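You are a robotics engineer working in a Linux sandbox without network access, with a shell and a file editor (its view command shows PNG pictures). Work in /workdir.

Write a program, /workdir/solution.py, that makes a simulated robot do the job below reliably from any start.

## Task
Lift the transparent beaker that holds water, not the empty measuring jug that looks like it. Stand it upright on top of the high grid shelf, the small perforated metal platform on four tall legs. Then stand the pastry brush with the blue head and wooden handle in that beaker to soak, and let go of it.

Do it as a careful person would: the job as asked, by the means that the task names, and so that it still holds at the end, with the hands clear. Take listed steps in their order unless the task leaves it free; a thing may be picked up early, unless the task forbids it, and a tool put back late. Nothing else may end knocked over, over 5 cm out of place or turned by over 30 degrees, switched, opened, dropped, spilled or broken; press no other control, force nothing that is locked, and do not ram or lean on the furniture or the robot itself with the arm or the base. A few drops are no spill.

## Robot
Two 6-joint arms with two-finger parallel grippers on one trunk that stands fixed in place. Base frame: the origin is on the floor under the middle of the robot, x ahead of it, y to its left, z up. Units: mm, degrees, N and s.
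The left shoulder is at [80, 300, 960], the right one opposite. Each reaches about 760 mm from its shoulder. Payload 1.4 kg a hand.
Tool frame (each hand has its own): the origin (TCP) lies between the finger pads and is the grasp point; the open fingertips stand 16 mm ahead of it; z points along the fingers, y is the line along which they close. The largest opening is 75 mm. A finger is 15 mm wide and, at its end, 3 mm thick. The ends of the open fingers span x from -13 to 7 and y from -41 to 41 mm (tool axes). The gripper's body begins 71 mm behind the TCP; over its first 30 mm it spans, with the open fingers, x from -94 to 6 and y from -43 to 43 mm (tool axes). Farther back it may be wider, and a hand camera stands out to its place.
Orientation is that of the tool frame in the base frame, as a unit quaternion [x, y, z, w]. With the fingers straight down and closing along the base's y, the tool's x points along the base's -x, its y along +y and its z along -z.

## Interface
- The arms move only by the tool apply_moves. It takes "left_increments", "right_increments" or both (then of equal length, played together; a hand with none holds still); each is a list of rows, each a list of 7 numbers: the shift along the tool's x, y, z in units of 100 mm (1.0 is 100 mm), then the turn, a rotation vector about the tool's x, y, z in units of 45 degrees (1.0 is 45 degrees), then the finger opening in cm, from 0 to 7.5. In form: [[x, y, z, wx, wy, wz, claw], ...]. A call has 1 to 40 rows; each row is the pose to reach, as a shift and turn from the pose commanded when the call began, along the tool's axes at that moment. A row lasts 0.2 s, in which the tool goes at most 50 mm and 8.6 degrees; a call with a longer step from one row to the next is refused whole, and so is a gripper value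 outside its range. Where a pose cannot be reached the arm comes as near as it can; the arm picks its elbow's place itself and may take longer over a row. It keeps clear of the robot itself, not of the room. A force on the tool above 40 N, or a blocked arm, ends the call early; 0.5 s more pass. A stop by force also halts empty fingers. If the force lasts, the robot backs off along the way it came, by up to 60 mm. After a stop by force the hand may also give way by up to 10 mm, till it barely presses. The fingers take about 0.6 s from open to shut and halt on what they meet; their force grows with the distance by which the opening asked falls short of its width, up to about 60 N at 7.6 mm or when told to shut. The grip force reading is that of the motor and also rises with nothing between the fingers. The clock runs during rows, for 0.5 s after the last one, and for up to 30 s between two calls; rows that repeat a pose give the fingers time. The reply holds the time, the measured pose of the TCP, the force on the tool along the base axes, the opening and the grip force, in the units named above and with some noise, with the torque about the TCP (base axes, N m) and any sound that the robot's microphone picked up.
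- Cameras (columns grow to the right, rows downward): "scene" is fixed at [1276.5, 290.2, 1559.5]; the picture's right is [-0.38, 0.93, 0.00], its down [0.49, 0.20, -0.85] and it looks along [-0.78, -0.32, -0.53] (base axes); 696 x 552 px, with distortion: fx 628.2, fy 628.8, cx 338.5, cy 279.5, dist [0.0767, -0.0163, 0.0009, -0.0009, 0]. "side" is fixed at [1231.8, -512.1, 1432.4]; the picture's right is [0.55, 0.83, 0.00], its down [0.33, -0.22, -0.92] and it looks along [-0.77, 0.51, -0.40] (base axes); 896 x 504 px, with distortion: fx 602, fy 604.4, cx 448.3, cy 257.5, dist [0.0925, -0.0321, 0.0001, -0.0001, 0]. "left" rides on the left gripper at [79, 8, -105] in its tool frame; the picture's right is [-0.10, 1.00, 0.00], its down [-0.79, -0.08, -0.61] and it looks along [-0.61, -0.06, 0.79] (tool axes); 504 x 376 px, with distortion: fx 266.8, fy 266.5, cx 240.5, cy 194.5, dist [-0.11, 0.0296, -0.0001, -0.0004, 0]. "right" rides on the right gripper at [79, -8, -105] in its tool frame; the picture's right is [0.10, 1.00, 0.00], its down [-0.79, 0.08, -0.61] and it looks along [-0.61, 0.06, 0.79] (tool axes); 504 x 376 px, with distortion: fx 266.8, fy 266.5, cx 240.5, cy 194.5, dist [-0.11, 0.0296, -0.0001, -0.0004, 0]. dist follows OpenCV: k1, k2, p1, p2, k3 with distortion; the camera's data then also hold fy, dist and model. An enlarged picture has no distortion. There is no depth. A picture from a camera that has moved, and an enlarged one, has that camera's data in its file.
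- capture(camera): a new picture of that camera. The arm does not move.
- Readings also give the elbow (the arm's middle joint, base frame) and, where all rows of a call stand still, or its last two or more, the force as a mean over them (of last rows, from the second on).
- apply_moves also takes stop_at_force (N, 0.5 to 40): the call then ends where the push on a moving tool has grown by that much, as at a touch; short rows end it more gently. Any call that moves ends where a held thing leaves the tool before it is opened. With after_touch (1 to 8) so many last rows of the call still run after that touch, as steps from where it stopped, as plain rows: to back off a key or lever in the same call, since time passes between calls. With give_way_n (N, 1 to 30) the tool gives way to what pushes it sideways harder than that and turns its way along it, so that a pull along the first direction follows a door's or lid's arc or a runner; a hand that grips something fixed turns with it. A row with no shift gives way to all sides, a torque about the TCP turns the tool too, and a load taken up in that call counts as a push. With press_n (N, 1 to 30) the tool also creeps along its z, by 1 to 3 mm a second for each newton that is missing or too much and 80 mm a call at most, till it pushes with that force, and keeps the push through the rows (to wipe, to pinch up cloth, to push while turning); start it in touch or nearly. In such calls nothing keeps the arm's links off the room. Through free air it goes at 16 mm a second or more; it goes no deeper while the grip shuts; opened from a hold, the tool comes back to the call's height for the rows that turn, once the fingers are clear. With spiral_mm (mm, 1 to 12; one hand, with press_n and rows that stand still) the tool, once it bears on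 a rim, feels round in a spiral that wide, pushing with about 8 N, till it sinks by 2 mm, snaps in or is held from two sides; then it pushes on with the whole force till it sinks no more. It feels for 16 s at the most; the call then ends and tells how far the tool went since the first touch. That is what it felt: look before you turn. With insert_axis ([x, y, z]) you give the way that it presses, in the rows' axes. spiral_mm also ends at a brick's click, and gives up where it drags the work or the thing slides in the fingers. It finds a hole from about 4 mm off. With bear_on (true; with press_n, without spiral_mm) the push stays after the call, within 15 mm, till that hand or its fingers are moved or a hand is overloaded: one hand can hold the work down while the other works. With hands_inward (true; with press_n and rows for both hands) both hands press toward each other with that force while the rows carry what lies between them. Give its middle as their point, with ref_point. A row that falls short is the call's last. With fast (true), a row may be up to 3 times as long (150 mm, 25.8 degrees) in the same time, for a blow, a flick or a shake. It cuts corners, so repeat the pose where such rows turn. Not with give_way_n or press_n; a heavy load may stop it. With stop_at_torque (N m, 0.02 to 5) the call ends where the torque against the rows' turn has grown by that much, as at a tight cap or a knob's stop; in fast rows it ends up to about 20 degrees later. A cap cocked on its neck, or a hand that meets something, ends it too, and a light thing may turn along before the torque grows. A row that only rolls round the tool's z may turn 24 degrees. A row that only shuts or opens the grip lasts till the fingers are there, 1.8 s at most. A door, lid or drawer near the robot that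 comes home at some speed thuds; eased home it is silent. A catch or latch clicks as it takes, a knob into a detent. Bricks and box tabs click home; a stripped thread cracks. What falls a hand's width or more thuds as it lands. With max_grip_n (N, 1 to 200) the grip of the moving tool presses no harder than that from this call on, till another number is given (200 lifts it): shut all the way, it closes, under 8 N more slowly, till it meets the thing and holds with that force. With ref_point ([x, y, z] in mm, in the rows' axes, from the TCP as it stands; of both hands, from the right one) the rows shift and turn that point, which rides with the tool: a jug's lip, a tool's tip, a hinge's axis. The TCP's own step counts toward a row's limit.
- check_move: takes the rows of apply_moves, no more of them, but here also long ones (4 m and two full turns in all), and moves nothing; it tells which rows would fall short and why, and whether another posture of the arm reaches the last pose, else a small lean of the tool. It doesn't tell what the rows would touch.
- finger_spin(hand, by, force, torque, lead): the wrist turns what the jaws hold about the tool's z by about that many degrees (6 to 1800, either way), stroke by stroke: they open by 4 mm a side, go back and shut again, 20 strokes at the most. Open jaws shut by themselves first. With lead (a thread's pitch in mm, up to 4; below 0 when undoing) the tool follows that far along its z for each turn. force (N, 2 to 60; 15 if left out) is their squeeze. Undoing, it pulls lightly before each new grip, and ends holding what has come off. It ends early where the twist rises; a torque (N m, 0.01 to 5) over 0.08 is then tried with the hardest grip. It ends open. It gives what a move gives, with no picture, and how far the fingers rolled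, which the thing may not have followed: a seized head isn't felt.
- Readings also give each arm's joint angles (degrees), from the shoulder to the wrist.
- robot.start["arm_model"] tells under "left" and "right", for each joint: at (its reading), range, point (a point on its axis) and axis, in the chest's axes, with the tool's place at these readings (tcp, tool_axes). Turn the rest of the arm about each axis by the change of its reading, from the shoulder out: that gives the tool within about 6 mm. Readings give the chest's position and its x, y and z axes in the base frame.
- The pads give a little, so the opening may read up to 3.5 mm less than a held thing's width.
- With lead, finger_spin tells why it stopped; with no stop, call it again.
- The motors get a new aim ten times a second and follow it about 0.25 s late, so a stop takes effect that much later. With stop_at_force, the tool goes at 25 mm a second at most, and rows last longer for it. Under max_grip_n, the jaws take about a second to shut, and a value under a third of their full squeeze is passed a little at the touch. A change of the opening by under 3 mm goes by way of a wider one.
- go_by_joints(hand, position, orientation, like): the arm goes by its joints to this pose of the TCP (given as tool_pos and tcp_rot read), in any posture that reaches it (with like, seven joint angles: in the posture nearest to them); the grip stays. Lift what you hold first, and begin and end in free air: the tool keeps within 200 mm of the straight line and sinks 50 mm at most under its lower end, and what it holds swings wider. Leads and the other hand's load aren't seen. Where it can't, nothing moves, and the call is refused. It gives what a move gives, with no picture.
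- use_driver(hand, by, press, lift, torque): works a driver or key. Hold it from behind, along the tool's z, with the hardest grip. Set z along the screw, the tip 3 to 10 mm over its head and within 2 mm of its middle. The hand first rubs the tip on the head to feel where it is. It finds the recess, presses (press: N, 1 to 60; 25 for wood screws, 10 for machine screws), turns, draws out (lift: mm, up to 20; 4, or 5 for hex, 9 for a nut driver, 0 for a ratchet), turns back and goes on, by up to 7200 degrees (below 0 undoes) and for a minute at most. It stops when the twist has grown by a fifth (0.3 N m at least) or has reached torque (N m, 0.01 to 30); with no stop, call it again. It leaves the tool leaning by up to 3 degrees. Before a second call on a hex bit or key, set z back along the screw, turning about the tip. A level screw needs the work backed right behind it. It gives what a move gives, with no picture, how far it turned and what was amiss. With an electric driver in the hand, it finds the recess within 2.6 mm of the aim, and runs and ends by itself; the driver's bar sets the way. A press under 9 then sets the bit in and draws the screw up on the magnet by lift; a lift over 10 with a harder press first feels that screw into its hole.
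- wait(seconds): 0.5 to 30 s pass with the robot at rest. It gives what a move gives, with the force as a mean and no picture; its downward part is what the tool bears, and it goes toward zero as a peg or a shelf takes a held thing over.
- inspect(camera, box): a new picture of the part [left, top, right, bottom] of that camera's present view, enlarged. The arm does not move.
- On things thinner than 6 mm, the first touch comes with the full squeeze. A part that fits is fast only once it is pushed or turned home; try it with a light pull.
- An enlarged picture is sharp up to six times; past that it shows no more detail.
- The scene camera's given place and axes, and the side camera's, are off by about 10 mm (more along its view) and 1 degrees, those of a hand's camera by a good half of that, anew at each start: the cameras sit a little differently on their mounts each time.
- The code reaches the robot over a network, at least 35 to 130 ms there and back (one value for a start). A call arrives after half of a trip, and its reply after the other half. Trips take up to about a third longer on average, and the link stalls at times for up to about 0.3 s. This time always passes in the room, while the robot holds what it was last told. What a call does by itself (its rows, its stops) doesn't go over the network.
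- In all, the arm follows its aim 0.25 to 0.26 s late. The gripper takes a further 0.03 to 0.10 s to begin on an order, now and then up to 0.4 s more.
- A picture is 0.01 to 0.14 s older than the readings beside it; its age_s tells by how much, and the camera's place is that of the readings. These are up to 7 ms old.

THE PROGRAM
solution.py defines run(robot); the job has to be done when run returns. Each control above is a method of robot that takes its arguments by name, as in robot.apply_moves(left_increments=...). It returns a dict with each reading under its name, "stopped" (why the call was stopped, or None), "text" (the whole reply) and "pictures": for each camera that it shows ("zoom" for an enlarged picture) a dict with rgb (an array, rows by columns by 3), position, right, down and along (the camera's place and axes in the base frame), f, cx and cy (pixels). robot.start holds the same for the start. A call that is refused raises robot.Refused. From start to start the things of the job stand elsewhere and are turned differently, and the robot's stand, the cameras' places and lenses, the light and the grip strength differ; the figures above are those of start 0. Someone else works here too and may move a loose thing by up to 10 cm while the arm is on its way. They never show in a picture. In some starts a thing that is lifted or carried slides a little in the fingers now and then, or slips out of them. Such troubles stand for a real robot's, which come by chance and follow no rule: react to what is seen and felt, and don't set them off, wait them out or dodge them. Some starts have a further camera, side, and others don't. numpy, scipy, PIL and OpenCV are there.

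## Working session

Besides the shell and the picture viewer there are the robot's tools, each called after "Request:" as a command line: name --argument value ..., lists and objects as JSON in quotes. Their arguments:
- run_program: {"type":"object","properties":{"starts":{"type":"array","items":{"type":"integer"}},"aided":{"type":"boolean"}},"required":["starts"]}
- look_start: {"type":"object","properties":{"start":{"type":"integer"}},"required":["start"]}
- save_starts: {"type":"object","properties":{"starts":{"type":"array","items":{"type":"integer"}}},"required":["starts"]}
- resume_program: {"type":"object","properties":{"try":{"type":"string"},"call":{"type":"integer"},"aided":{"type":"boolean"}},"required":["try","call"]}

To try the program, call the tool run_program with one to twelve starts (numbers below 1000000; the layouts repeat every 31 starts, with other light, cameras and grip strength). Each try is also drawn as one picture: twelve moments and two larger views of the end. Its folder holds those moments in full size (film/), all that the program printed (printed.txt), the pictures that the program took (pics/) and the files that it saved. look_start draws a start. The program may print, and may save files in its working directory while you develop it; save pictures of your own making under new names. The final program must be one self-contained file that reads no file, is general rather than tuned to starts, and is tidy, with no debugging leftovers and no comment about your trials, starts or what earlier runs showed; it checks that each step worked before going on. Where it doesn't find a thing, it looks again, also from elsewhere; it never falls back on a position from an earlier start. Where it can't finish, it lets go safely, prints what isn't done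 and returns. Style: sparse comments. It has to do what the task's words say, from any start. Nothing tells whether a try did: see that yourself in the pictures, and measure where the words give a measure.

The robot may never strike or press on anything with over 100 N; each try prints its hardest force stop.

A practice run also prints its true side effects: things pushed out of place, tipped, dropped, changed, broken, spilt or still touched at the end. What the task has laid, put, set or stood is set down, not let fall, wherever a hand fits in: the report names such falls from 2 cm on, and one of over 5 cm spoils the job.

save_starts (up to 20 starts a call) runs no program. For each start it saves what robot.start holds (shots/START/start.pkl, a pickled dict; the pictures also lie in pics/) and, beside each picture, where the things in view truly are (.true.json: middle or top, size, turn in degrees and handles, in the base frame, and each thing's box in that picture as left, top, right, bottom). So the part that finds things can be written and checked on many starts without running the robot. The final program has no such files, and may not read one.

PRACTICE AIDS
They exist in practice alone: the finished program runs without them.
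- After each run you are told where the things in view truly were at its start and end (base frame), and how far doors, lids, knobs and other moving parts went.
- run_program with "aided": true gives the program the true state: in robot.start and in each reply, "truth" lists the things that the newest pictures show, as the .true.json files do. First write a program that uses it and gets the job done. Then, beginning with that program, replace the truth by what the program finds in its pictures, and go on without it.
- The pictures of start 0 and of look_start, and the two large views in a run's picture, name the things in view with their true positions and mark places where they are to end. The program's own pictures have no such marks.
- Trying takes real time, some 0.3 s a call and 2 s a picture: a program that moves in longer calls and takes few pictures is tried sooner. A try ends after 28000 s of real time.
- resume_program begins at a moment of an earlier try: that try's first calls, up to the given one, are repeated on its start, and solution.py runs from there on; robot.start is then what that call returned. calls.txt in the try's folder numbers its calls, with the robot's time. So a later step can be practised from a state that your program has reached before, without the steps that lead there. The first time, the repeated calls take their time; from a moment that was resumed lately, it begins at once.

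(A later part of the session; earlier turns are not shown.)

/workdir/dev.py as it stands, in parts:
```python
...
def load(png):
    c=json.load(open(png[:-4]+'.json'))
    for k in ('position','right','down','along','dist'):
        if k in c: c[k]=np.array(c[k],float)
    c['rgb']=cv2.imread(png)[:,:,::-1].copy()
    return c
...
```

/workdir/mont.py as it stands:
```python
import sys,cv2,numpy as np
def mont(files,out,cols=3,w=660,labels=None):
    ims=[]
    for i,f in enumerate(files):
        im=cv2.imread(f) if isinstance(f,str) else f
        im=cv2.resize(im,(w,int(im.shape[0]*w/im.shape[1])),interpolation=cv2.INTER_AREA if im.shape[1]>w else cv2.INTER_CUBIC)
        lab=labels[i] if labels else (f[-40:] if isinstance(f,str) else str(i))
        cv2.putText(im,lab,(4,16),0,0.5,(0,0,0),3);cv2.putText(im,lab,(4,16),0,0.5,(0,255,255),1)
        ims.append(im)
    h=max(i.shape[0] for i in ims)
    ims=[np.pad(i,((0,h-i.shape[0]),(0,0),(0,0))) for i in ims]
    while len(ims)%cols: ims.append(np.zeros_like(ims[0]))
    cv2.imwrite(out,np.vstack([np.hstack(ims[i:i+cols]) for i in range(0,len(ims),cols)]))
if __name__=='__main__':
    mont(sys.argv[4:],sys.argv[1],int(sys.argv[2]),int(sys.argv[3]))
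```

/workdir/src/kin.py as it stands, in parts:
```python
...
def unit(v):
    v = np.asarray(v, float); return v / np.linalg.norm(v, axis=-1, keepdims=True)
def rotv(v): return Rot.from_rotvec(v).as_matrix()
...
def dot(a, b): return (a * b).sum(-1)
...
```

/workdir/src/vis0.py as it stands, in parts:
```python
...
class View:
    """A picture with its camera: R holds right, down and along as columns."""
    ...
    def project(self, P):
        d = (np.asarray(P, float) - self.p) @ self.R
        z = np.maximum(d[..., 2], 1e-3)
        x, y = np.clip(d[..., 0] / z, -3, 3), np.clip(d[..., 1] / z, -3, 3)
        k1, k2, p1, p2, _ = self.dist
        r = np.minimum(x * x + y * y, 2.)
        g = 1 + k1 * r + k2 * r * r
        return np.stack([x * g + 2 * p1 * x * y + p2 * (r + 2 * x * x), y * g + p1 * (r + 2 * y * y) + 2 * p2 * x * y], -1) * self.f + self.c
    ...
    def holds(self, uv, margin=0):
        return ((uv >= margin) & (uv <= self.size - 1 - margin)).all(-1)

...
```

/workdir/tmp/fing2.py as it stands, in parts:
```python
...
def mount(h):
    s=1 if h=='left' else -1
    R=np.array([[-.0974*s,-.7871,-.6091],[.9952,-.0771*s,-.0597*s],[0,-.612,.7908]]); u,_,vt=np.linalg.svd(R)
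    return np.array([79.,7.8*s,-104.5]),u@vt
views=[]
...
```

View /workdir/tmp/a.png

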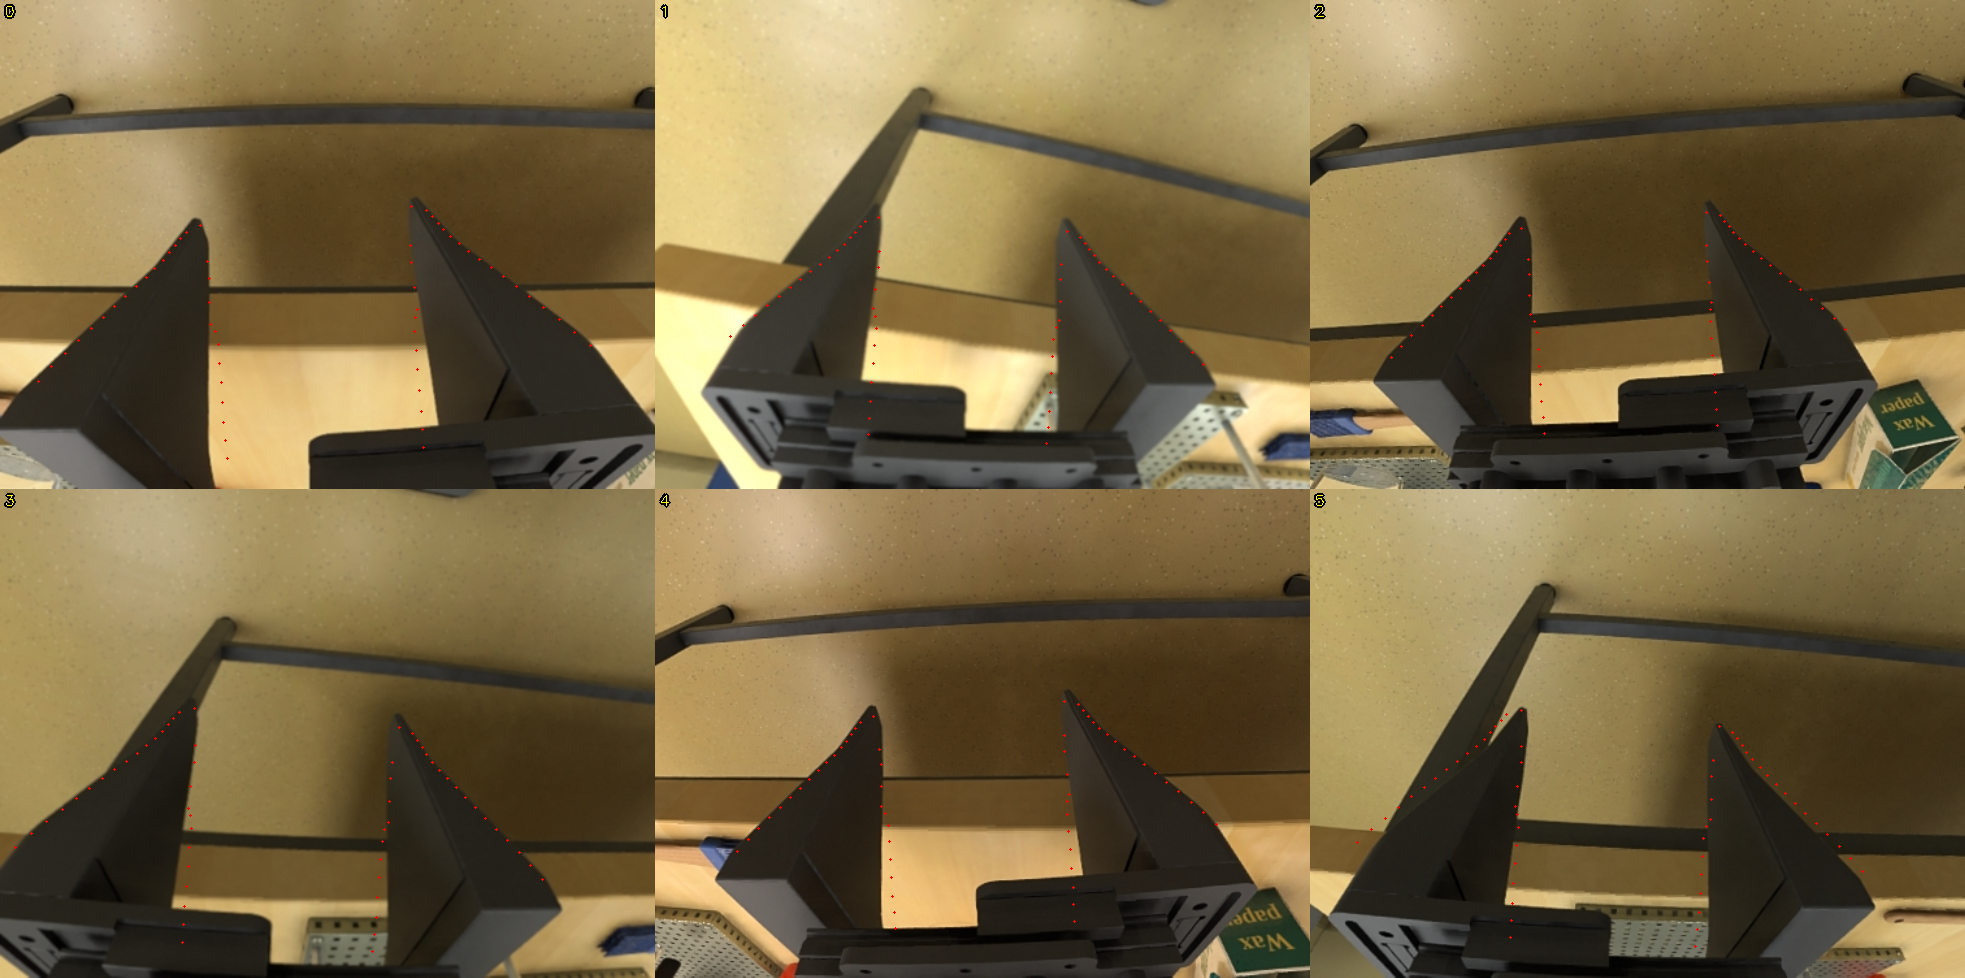

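```bash
cd /workdir; python3 - <<'E'
src=open('tmp/fing2.py').read()
head=src[:src.index('ZK=')]
open('tmp/fing3.py','w').write(head+'''
# finger outline: (x, y beyond half the opening, z)
O=np.array([[5,3.2,14],[6,5,7],[6,7.5,0],[6,10,-8],[6,14,-16],[6,18,-26],[6,22,-36],[6,25,-44]],float)
I=np.array([[-3,0,15],[-11,0,11],[-20,1,3],[-30,2,-6],[-40,3,-15],[-50,4,-24]],float)
m0=np.r_[O,I,[[4,1.5,16]]]
def curve(m,o):
    m=m.reshape(-1,3); P=np.r_[m[:8],(m[:7]+m[1:8])/2,m[8:14],(m[8:13]+m[9:14])/2,m[14:],m[14:],m[14:]]+[0,o/2,0]
    return np.r_[P,P*[1,-1,1]]
ANCH={10:[5.0,-5.7,-5.7,-.93,-.25,.06],34:[-13.1,2.2,2.3,-.27,-.39,-.13],5:[2.1,-.2,0,.1,-.55,.05],24:[-5.2,-4.6,-.8,0,-.22,.06],35:[-1,-1.5,-11.7,-.3,-.16,0]}
def res1(i,x,m):
    v=views[i]; p,R=mount(v.h); v.p=p+x[:3]; v.R=rotv(np.radians(x[3:]))@R
    uv=v.project(curve(m,v.o))
    d=ndimage.map_coordinates(v.sd,uv.T[::-1],order=1,mode='nearest')*v.holds(uv)
    d=np.sign(d)*np.sqrt(np.log1p((d/SC)**2))*min(SC,1.5)
    return np.r_[d,(x-ANCH[i])/[1,1,1,.15,.15,.15] if i in ANCH else x/[6,6,6,.4,.4,.2]]
X=np.zeros((len(views),6)); m=m0.ravel().copy(); sg=np.tile([2,3,2],15)*1.; sg[-3:]=[1,.5,.3]
for it in range(4):
    SC=(3,2,1,1)[it]
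    for i,v in enumerate(views):
        best=min((least_squares(lambda x:res1(i,x,m),x0,x_scale=[5,5,5,.5,.5,.5]) for x0 in [X[i]]+[np.r_[np.array([-.61,0,.79])*k,0,0,0] for k in (-12,0,12)]),key=lambda s:s.cost)
        X[i]=best.x
    N=len(views)
    for k in range(6):
        H=np.diag(1/sg**2); g=(m-m0.ravel())/sg**2; keep=[]
        for i in range(N):
            r=res1(i,X[i],m); A=np.array([(res1(i,X[i]+e*.02,m)-res1(i,X[i]-e*.02,m))/.04 for e in np.eye(6)]).T
            B=np.array([(res1(i,X[i],m+e*.05)-r)/.05 for e in np.eye(len(m))]).T
            Ai=np.linalg.inv(A.T@A); H+=B.T@B-B.T@A@Ai@A.T@B; g+=B.T@r-B.T@A@Ai@A.T@r; keep.append((A,B,Ai,r))
        dm=-.6*np.linalg.solve(H,g); m=m+dm
        for i,(A,B,Ai,r) in enumerate(keep): X[i]-=Ai@A.T@(.6*r+B@dm)
    rr=np.array([res1(i,X[i],m) for i in range(N)])
    print(np.sum(rr**2),np.median(np.abs(rr)),X.mean(0),X.std(0))
print(m.reshape(-1,3).round(1).tolist())
for s in (2,5,12,17): print(s,X[2*s],X[2*s+1])
np.save('tmp/mounts.npy',X)
ims=[]
for i in (6,7,16,17,42,43):
    v=views[i]; res1(i,X[i],m); im=cv2.resize(v.rgb[:,:,::-1],None,fx=1.3,fy=1.3)
    for u in v.project(curve(m,75)): cv2.circle(im,tuple(np.round((u+.5)*1.3-.5).astype(int)),1,(0,0,255),-1)
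    ims.append(im[150:420])
mont(ims,'tmp/a.png',3,655)
''')
E
time python3 tmp/fing3.py
```

```text
4135.340191919799 0.4112883061170578 [ 0.9 -0.  -0.5 -0.1 -0.   0. ] [5.7 3.2 5.7 0.3 0.2 0.1]
5077.945654367955 0.4646718502044678 [ 2.1 -0.1 -0.7 -0.2  0.   0. ] [5.7 3.4 6.  0.3 0.3 0.1]
3817.963898436895 0.48106393218040466 [ 4.1 -0.2 -1.  -0.3  0.   0. ] [5.8 3.4 6.2 0.3 0.3 0.1]
3763.5559369261387 0.4596221446990967 [ 4.  -0.2 -0.9 -0.3  0.   0. ] [5.8 3.4 6.2 0.3 0.3 0.1]
[[8.3, 2.5, 14.7], [9.1, 2.2, 13.5], [4.4, 8.9, 3.7], [4.7, 10.4, -5.9], [4.6, 15.5, -17.9], [5.4, 18.3, -26.9], [5.9, 20.8, -34.4], [6.6, 24.8, -45.9], [-7.5, 3.5, 20.2], [-12.1, 3.5, 15.2], [-20.7, 3.8, 6.2], [-26.8, 4.5, -0.4], [-34.0, 5.1, -7.9], [-48.2, 6.1, -25.3], [7.8, 2.8, 15.6]]
2 [ 4.1 -3.1 -9.1 -0.9 -0.4  0.2] [ 7.2 -0.7 -0.3 -0.  -0.4  0.2]
5 [10.4 -5.7 -7.6 -1.1 -0.2  0.2] [-2.7 -2.8  7.4  0.2  1.2 -0. ]
12 [ 0.2 -3.7  4.1 -0.   0.  -0.1] [-1.3 -6.3  6.2  0.  -0.3 -0.1]
17 [-9.4  3.4  3.4 -0.5 -0.3 -0. ] [ 2.9 -1.8 -9.7 -0.3  0.1 -0.1]
real	0m25.274s
user	0m23.837s
sys	0m0.380s
```

View /workdir/tmp/a.png

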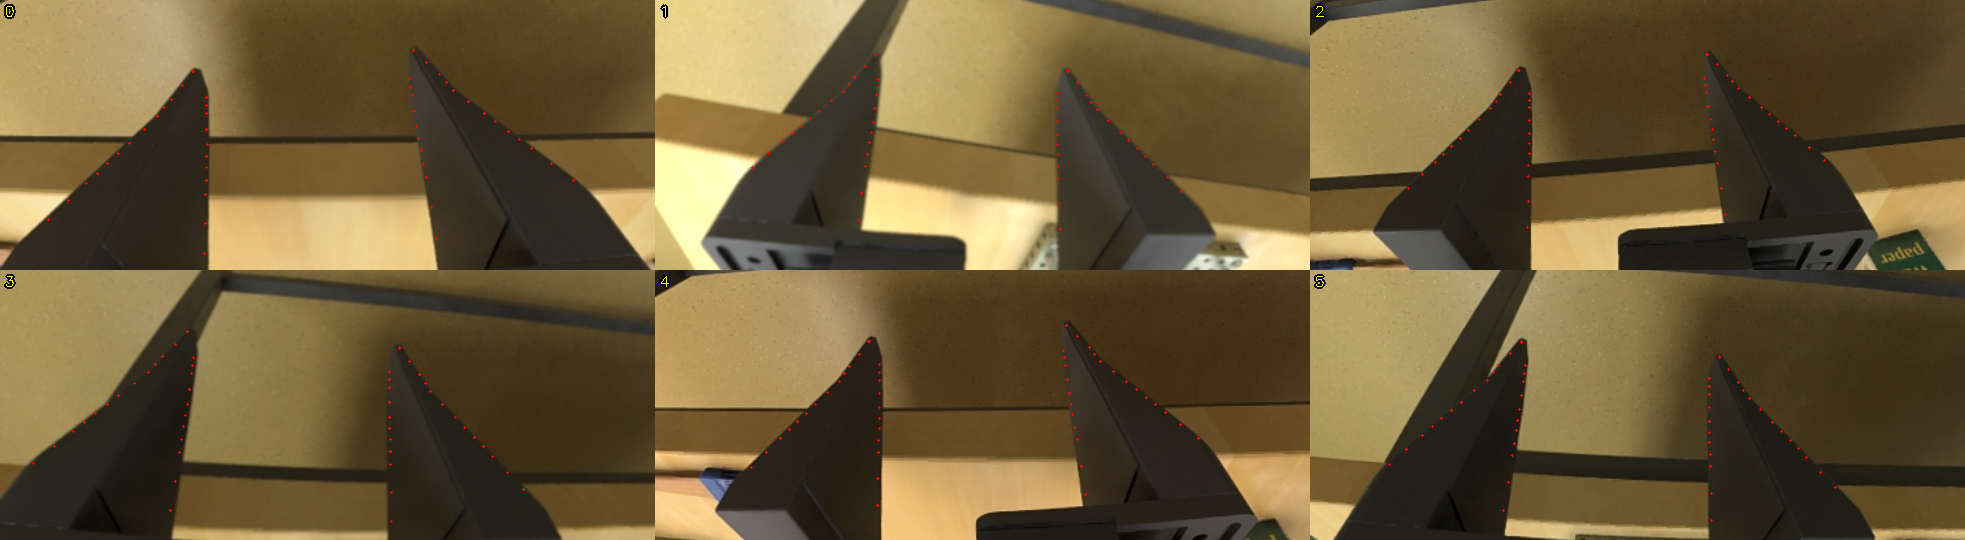

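```bash
cd /workdir; cat >> src/vis0.py <<'E'

def sample(img, uv):
    flat = np.ascontiguousarray(uv.reshape(-1, 2), np.float32)
    rows = -(-len(flat) // 4096)
    flat = np.resize(flat, (rows, 4096, 2))
    out = cv2.remap(img, flat, None, cv2.INTER_LINEAR, borderMode=cv2.BORDER_REPLICATE)
    return out.reshape((-1,) + img.shape[2:])[:uv.size // 2].reshape(uv.shape[:-1] + img.shape[2:])

def peak(profile, offsets):
    """Place and height of each row's maximum, between the samples."""
    k = np.clip(profile.argmax(1), 1, len(offsets) - 2)
    a, b, c = (profile[np.arange(len(k)), k + i] for i in (-1, 0, 1))
    return offsets[k] + np.clip((a - c) / np.minimum(2 * (a - 2 * b + c), -1e-9), -1, 1) * (offsets[1] - offsets[0]), b

def mount(hand):
    s = 1 if hand == 'left' else -1
    u, _, vt = np.linalg.svd([[-.0974 * s, -.7871, -.6091], [.9952, -.0771 * s, -.0597 * s], [0, -.612, .7908]])
    return np.array([79., 7.8 * s, -104.5]), u @ vt
E
cat > tmp/fing4.py <<'E'
import sys; sys.path.insert(0,'.')
from dev import *
exec(open('src/kin.py').read()+open('src/vis0.py').read())
np.set_printoptions(suppress=True,linewidth=200,precision=1)
views=[]
for s in range(31):
    st=pickle.load(open(f'shots/{s}/start.pkl','rb'))
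    for h in ('left','right'):
        v=View(st['pictures'][h]); v.h=h; v.sg=1 if h=='left' else -1
        v.ch=cv2.GaussianBlur(np.sqrt(np.maximum(v.rgb.astype(np.float32)@np.float32([.6,.6,-.7]),1)),(0,0),.8); views.append(v)
# points and outward directions, for the fully open left hand
O=np.array([[6,4.5,9],[6,7,1],[6,10,-7],[6,13.5,-15],[6,17,-23],[6,20,-31],[6,23,-39]],float)+[0,37.5,0]
I=np.array([[-10,2,13],[-16,2.5,8],[-22,3,2],[-28,3.5,-4],[-34,4,-10],[-42,4.5,-19]],float)+[0,37.5,0]
T=np.array([[5.5,39.5,15.]])
P0=np.r_[O,I,T]; N0=np.r_[[[0,1,.3]]*7,[[0,-1,0]]*6,[[.79,0,.61]]]
P0=np.r_[P0,P0*[1,-1,1],[[6,y,-53.] for y in (22,16,10)]]; N0=unit(np.r_[N0,N0*[1,-1,1],[[0,0,1]]*3])
W=np.ones(len(P0)); W[[13,27]]=2
def pr(v,x,P):
    p,R=mount(v.h); v.p=p+x[:3]; v.R=rotv(np.radians(x[3:]))@R
    return v.project(P*[1,v.sg,1])
def measure(v,x,P,reach):
    uv=pr(v,x,P); n=unit(pr(v,x,P+N0*.1)-uv); n[:13]=unit(np.gradient(uv[:7],axis=0)[:,::-1]*[1,-1]).tolist()+n[7:13].tolist() if 0 else n[:13]
    t=np.arange(-reach,reach+.1,.5); pr_=sample(v.ch,uv[:,None]+n[:,None]*(t+.7)[:,None])-sample(v.ch,uv[:,None]+n[:,None]*(t-.7)[:,None])
    d,h=peak(pr_,t); return uv+n*d[:,None],n,(h>.15)*v.holds(uv,3)*W
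X=np.load('tmp/mounts.npy'); X[:,:3]-=[4,0,0]; X[:,3:]=0
ANCH={10:[5.0,-5.7,-5.7,-.93,-.25,.06],34:[-13.1,2.2,2.3,-.27,-.39,-.13],5:[2.1,-.2,0,.1,-.55,.05],24:[-5.2,-4.6,-.8,0,-.22,.06],35:[-1,-1.5,-11.7,-.3,-.16,0]}
P=P0.copy()
for it,reach in enumerate((14,12,10,8,8,6,6,5,5,4,4,4,3,3,3)):
    Ms=[]
    for i,v in enumerate(views):
        for k in range(2):
            t,n,w=measure(v,X[i],P,reach)
            X[i]=least_squares(lambda x:np.r_[dot(pr(v,x,P)-t,n)*w,x/[8,8,8,.4,.4,.2]],X[i],loss='cauchy',f_scale=reach/5,x_scale=[5,5,5,.5,.5,.5]).x
        Ms.append((t,n,w))
    X[:,:3]-=np.mean(X[:,:3],0); X[:,3:]-=np.mean(X[:,3:],0)
    for j in range(len(P)):
        P[j]=least_squares(lambda p:np.r_[[dot(pr(v,X[i],p[None])[0]-Ms[i][0][j],Ms[i][1][j])*(Ms[i][2][j]>0) for i,v in enumerate(views)],(p-P0[j])/(1.5 if j<28 else 4)],P[j],loss='cauchy',f_scale=reach/4,max_nfev=4).x
    rr=np.array([dot(pr(v,X[i],P)-Ms[i][0],Ms[i][1]) for i,v in enumerate(views)])
    if it%4==2: print(np.median(np.abs(rr)),np.mean(np.abs(rr)>1.5),X.std(0))
print(P.round(1).tolist())
for i,a in ANCH.items(): print(X[i],X[i,:3]-a[:3])
print(X[[4,11,25]], np.sort(np.mean(np.abs(rr)>1.5,1))[-8:]*100)
np.savez('tmp/fingers.npz',P=P,N=N0,X=X)
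ims=[]
for i in (6,7,16,17,42,43):
    v=views[i]; im=cv2.resize(v.rgb[:,:,::-1],None,fx=1.3,fy=1.3)
    for u in pr(v,X[i],P): cv2.circle(im,tuple(np.round((u+.5)*1.3-.5).astype(int)),1,(0,0,255),-1)
    ims.append(im[180:460])
mont(ims,'tmp/a.png',3,655)
E
time python3 tmp/fing4.py
```

```text
0.51738852334192 0.21800208116545267 [6.7 3.4 7.3 0.3 2.1 0.2]
0.663890943654714 0.37148803329864727 [7.4 3.4 7.3 0.3 2.7 0.2]
0.6670893485644482 0.31685744016649325 [7.1 3.4 7.3 0.3 2.4 0.3]
0.6324431563647386 0.2715920915712799 [7.1 3.7 7.3 0.7 2.4 0.6]
[[-1.4, 46.4, 3.3], [5.3, 42.7, 9.2], [6.1, 42.8, 6.1], [4.7, 42.2, 5.6], [5.6, 41.5, 6.0], [6.0, 57.7, 2.8], [-0.4, 61.1, -13.6], [-19.5, 39.5, 12.9], [-16.6, 38.4, 8.3], [-22.2, 38.6, 2.1], [-28.3, 39.1, -3.8], [-34.2, 39.5, -9.7], [-42.1, 40.0, -18.7], [6.0, 39.5, 15.6], [6.2, -43.6, 1.5], [5.1, -43.8, 1.1], [5.9, -44.5, 2.5], [7.1, -44.5, -6.1], [9.7, -44.0, -9.0], [6.2, -70.8, -31.1], [5.2, -59.4, -47.1], [-10.4, -38.9, 12.9], [-16.2, -39.1, 7.7], [-22.2, -39.3, 1.8], [-28.1, -39.8, -4.3], [-34.0, -40.3, -10.3], [-42.0, -41.0, -18.9], [5.9, -39.5, 15.4], [10.7, 21.8, -52.2], [10.1, 16.6, -51.8], [9.0, 10.7, -51.1]]
[ 5.7 -6.4 -6.5 -0.8  0.  -0. ] [ 0.7 -0.7 -0.8]
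[-13.3   1.9   4.   -0.9   0.   -0. ] [-0.2 -0.3  1.7]
[ 2.5 -0.5  0.8  0.2  0.   0.1] [ 0.4 -0.3  0.8]
[-4.2 -5.   6.9  0.1  0.  -0.4] [ 1.  -0.4  7.7]
[ 4.9 -0.1 -2.   0.2 -3.2  0. ] [5.9 1.4 9.7]
[[  4.2  -3.3  -2.6  -0.4  -2.6   0. ]
 [ 15.5   2.4  21.6   3.7 -11.6   0. ]
 [ -5.6  -4.8   6.7   0.2   0.    0.1]] [35.5 35.5 35.5 35.5 38.7 38.7 38.7 54.8]
real	0m37.762s
user	0m36.425s
sys	0m0.211s
```

View /workdir/tmp/a.png

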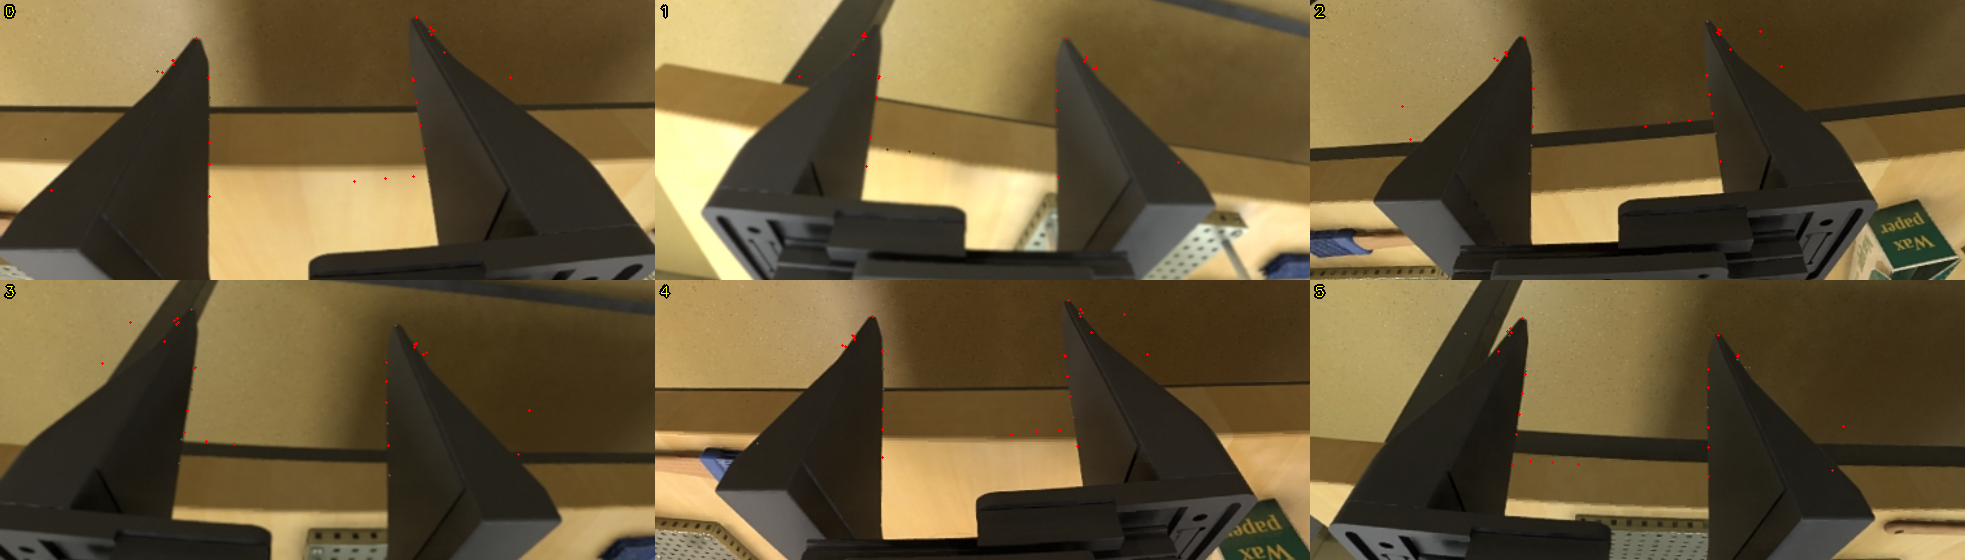

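```bash
cd /workdir; python3 - <<'E'
src=open('tmp/fing4.py').read()
head=src[:src.index('# points')]
tail=src[src.index('ims=[]'):]
open('tmp/fing5.py','w').write(head+'''
O=np.array([[6,4.5,10],[6,7,2],[6,10,-6],[6,13.5,-14],[6,17,-22],[6,20,-30],[6,23,-38]],float)+[0,37.5,0]
I=np.array([[-10,1.4,13],[-16,1.6,8],[-22,1.8,2],[-28,2.3,-4],[-34,2.8,-10],[-42,3.5,-19]],float)+[0,37.5,0]
T=np.array([[5.9,39.5,15.5]])
P0=np.r_[O,I,T]; N0=np.r_[[[0,1,0]]*7,[[0,-1,0]]*6,[[.79,0,.61]]]; T0=np.r_[np.gradient(O,axis=0),np.gradient(I,axis=0),[[0,1,0]]]
mir=lambda a,e: np.r_[a,a*[1,-1,1],e]
P0=mir(P0,[[6,y,-63.] for y in (24,18,12)]); N0=unit(mir(N0,[[0,0,1]]*3)); T0=unit(mir(T0,[[0,1,0]]*3))
W=np.ones(len(P0)); W[[13,27]]=1.5
def pr(v,x,P):
    p,R=mount(v.h); v.p=p+x[:3]; v.R=rotv(np.radians(x[3:]))@R
    return v.project(P*[1,v.sg,1])
def measure(v,x,P,reach):
    uv=pr(v,x,P); n=unit(pr(v,x,P+T0*.1)-uv)[:,::-1]*[1,-1]; n*=np.sign(dot(n,pr(v,x,P+N0*.1)-uv))[:,None]
    t=np.arange(-reach,reach+.1,.5); pr_=sample(v.ch,uv[:,None]+n[:,None]*(t+.7)[:,None])-sample(v.ch,uv[:,None]+n[:,None]*(t-.7)[:,None])
    d,h=peak(pr_,t); return uv+n*d[:,None],n,(h>.15)*v.holds(uv,3)*W
X=np.load('tmp/mounts.npy'); X[:,:3]-=[4,0,0]; X[:,3:]=0; X[11,:3]=[.6,-4,-12]
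ANCH={10:[5.0,-5.7,-5.7,-.93,-.25,.06],34:[-13.1,2.2,2.3,-.27,-.39,-.13],5:[2.1,-.2,0,.1,-.55,.05],24:[-5.2,-4.6,-.8,0,-.22,.06],35:[-1,-1.5,-11.7,-.3,-.16,0]}
P=P0.copy()
for it,reach in enumerate((14,14,12,10,8,8,8,8,6,6,5,5,4,4,4,3,3,3)):
    Ms=[];J=[]
    for i,v in enumerate(views):
        for k in range(2):
            t,n,w=measure(v,X[i],P,reach)
            if it<2: w[-3:]*=.01
            for _ in range(3):
                r=dot(pr(v,X[i],P)-t,n); ww=w/np.sqrt(1+(r/(reach/4))**2)
                A=np.array([dot(pr(v,X[i]+e*.01,P)-t,n)-r for e in np.eye(6)]).T*100; L=1/np.array([8,8,8,.3,.3,.15])
                X[i]-=np.linalg.lstsq(np.r_[A*ww[:,None],np.diag(L)],np.r_[r*ww,X[i]*L],rcond=None)[0]
        Ms.append((t,n,w))
    X-=np.mean(X,0)
    rr=np.array([dot(pr(v,X[i],P)-Ms[i][0],Ms[i][1]) for i,v in enumerate(views)])
    r2=np.array([dot(pr(v,X[i],P+N0*.1)-Ms[i][0],Ms[i][1]) for i,v in enumerate(views)])
    d=np.where(np.array([m[2] for m in Ms])>0,rr/(r2-rr)*.1,np.nan)
    P-=N0*np.nan_to_num(np.nanmedian(d,0))[:,None]
    if it%4==1: print(np.median(np.abs(rr)),np.mean(np.abs(rr)>1.5),X.std(0))
print(P.round(1).tolist())
for i,a in ANCH.items(): print(X[i],X[i,:3]-a[:3])
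print(X[[4,11,25]], np.sort(np.mean(np.abs(rr)>1.5,1))[-8:]*100)
np.savez('tmp/fingers.npz',P=P,N=N0,X=X)
'''+tail)
E
time python3 tmp/fing5.py
```

```text
0.4604869100141833 0.08064516129032258 [5.7 3.3 6.5 0.2 0.2 0.1]
0.2539554869643349 0.03902185223725286 [5.8 3.3 6.6 0.2 0.2 0. ]
0.24863366763376687 0.03433922996878252 [5.8 3.3 6.5 0.2 0.2 0. ]
0.23574500112921096 0.026534859521331947 [5.8 3.3 6.5 0.2 0.1 0. ]
0.23879951253888004 0.02497398543184183 [5.8 3.3 6.5 0.2 0.1 0. ]
[[6.0, 41.3, 10.0], [6.0, 42.7, 2.0], [6.0, 44.2, -6.0], [6.0, 46.2, -14.0], [6.0, 49.5, -22.0], [6.0, 52.9, -30.0], [6.0, 56.3, -38.0], [-10.0, 38.2, 13.0], [-16.0, 38.6, 8.0], [-22.0, 38.9, 2.0], [-28.0, 39.3, -4.0], [-34.0, 39.8, -10.0], [-42.0, 40.3, -19.0], [6.0, 39.5, 15.6], [6.0, -41.3, 10.0], [6.0, -42.7, 2.0], [6.0, -44.2, -6.0], [6.0, -46.3, -14.0], [6.0, -49.6, -22.0], [6.0, -52.9, -30.0], [6.0, -56.3, -38.0], [-10.0, -38.4, 13.0], [-16.0, -38.8, 8.0], [-22.0, -38.9, 2.0], [-28.0, -39.5, -4.0], [-34.0, -40.0, -10.0], [-42.0, -40.7, -19.0], [6.0, -39.5, 15.6], [6.0, 24.0, -63.8], [6.0, 18.0, -63.8], [6.0, 12.0, -63.8]]
[ 5.8 -5.1 -6.3 -0.3 -0.   0.1] [ 0.8  0.6 -0.6]
[-13.1   3.3   4.6  -0.3  -0.1   0.1] [0.  1.1 2.3]
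[ 2.7 -1.   1.8  0.1 -0.2 -0. ] [ 0.6 -0.8  1.8]
[-4.3 -3.8  7.1  0.2 -0.  -0. ] [0.9 0.8 7.9]
[-0.8 -0.7 -8.4  0.1  0.  -0. ] [0.2 0.8 3.3]
[[-0.6 -2.6 -6.6 -0.2 -0.1  0.1]
 [-1.  -2.9 -4.3  0.2 -0.2 -0. ]
 [-5.2 -5.5  7.1  0.1 -0.1 -0. ]] [6.5 6.5 6.5 6.5 6.5 6.5 6.5 6.5]
real	0m5.495s
user	0m5.012s
sys	0m0.205s
```

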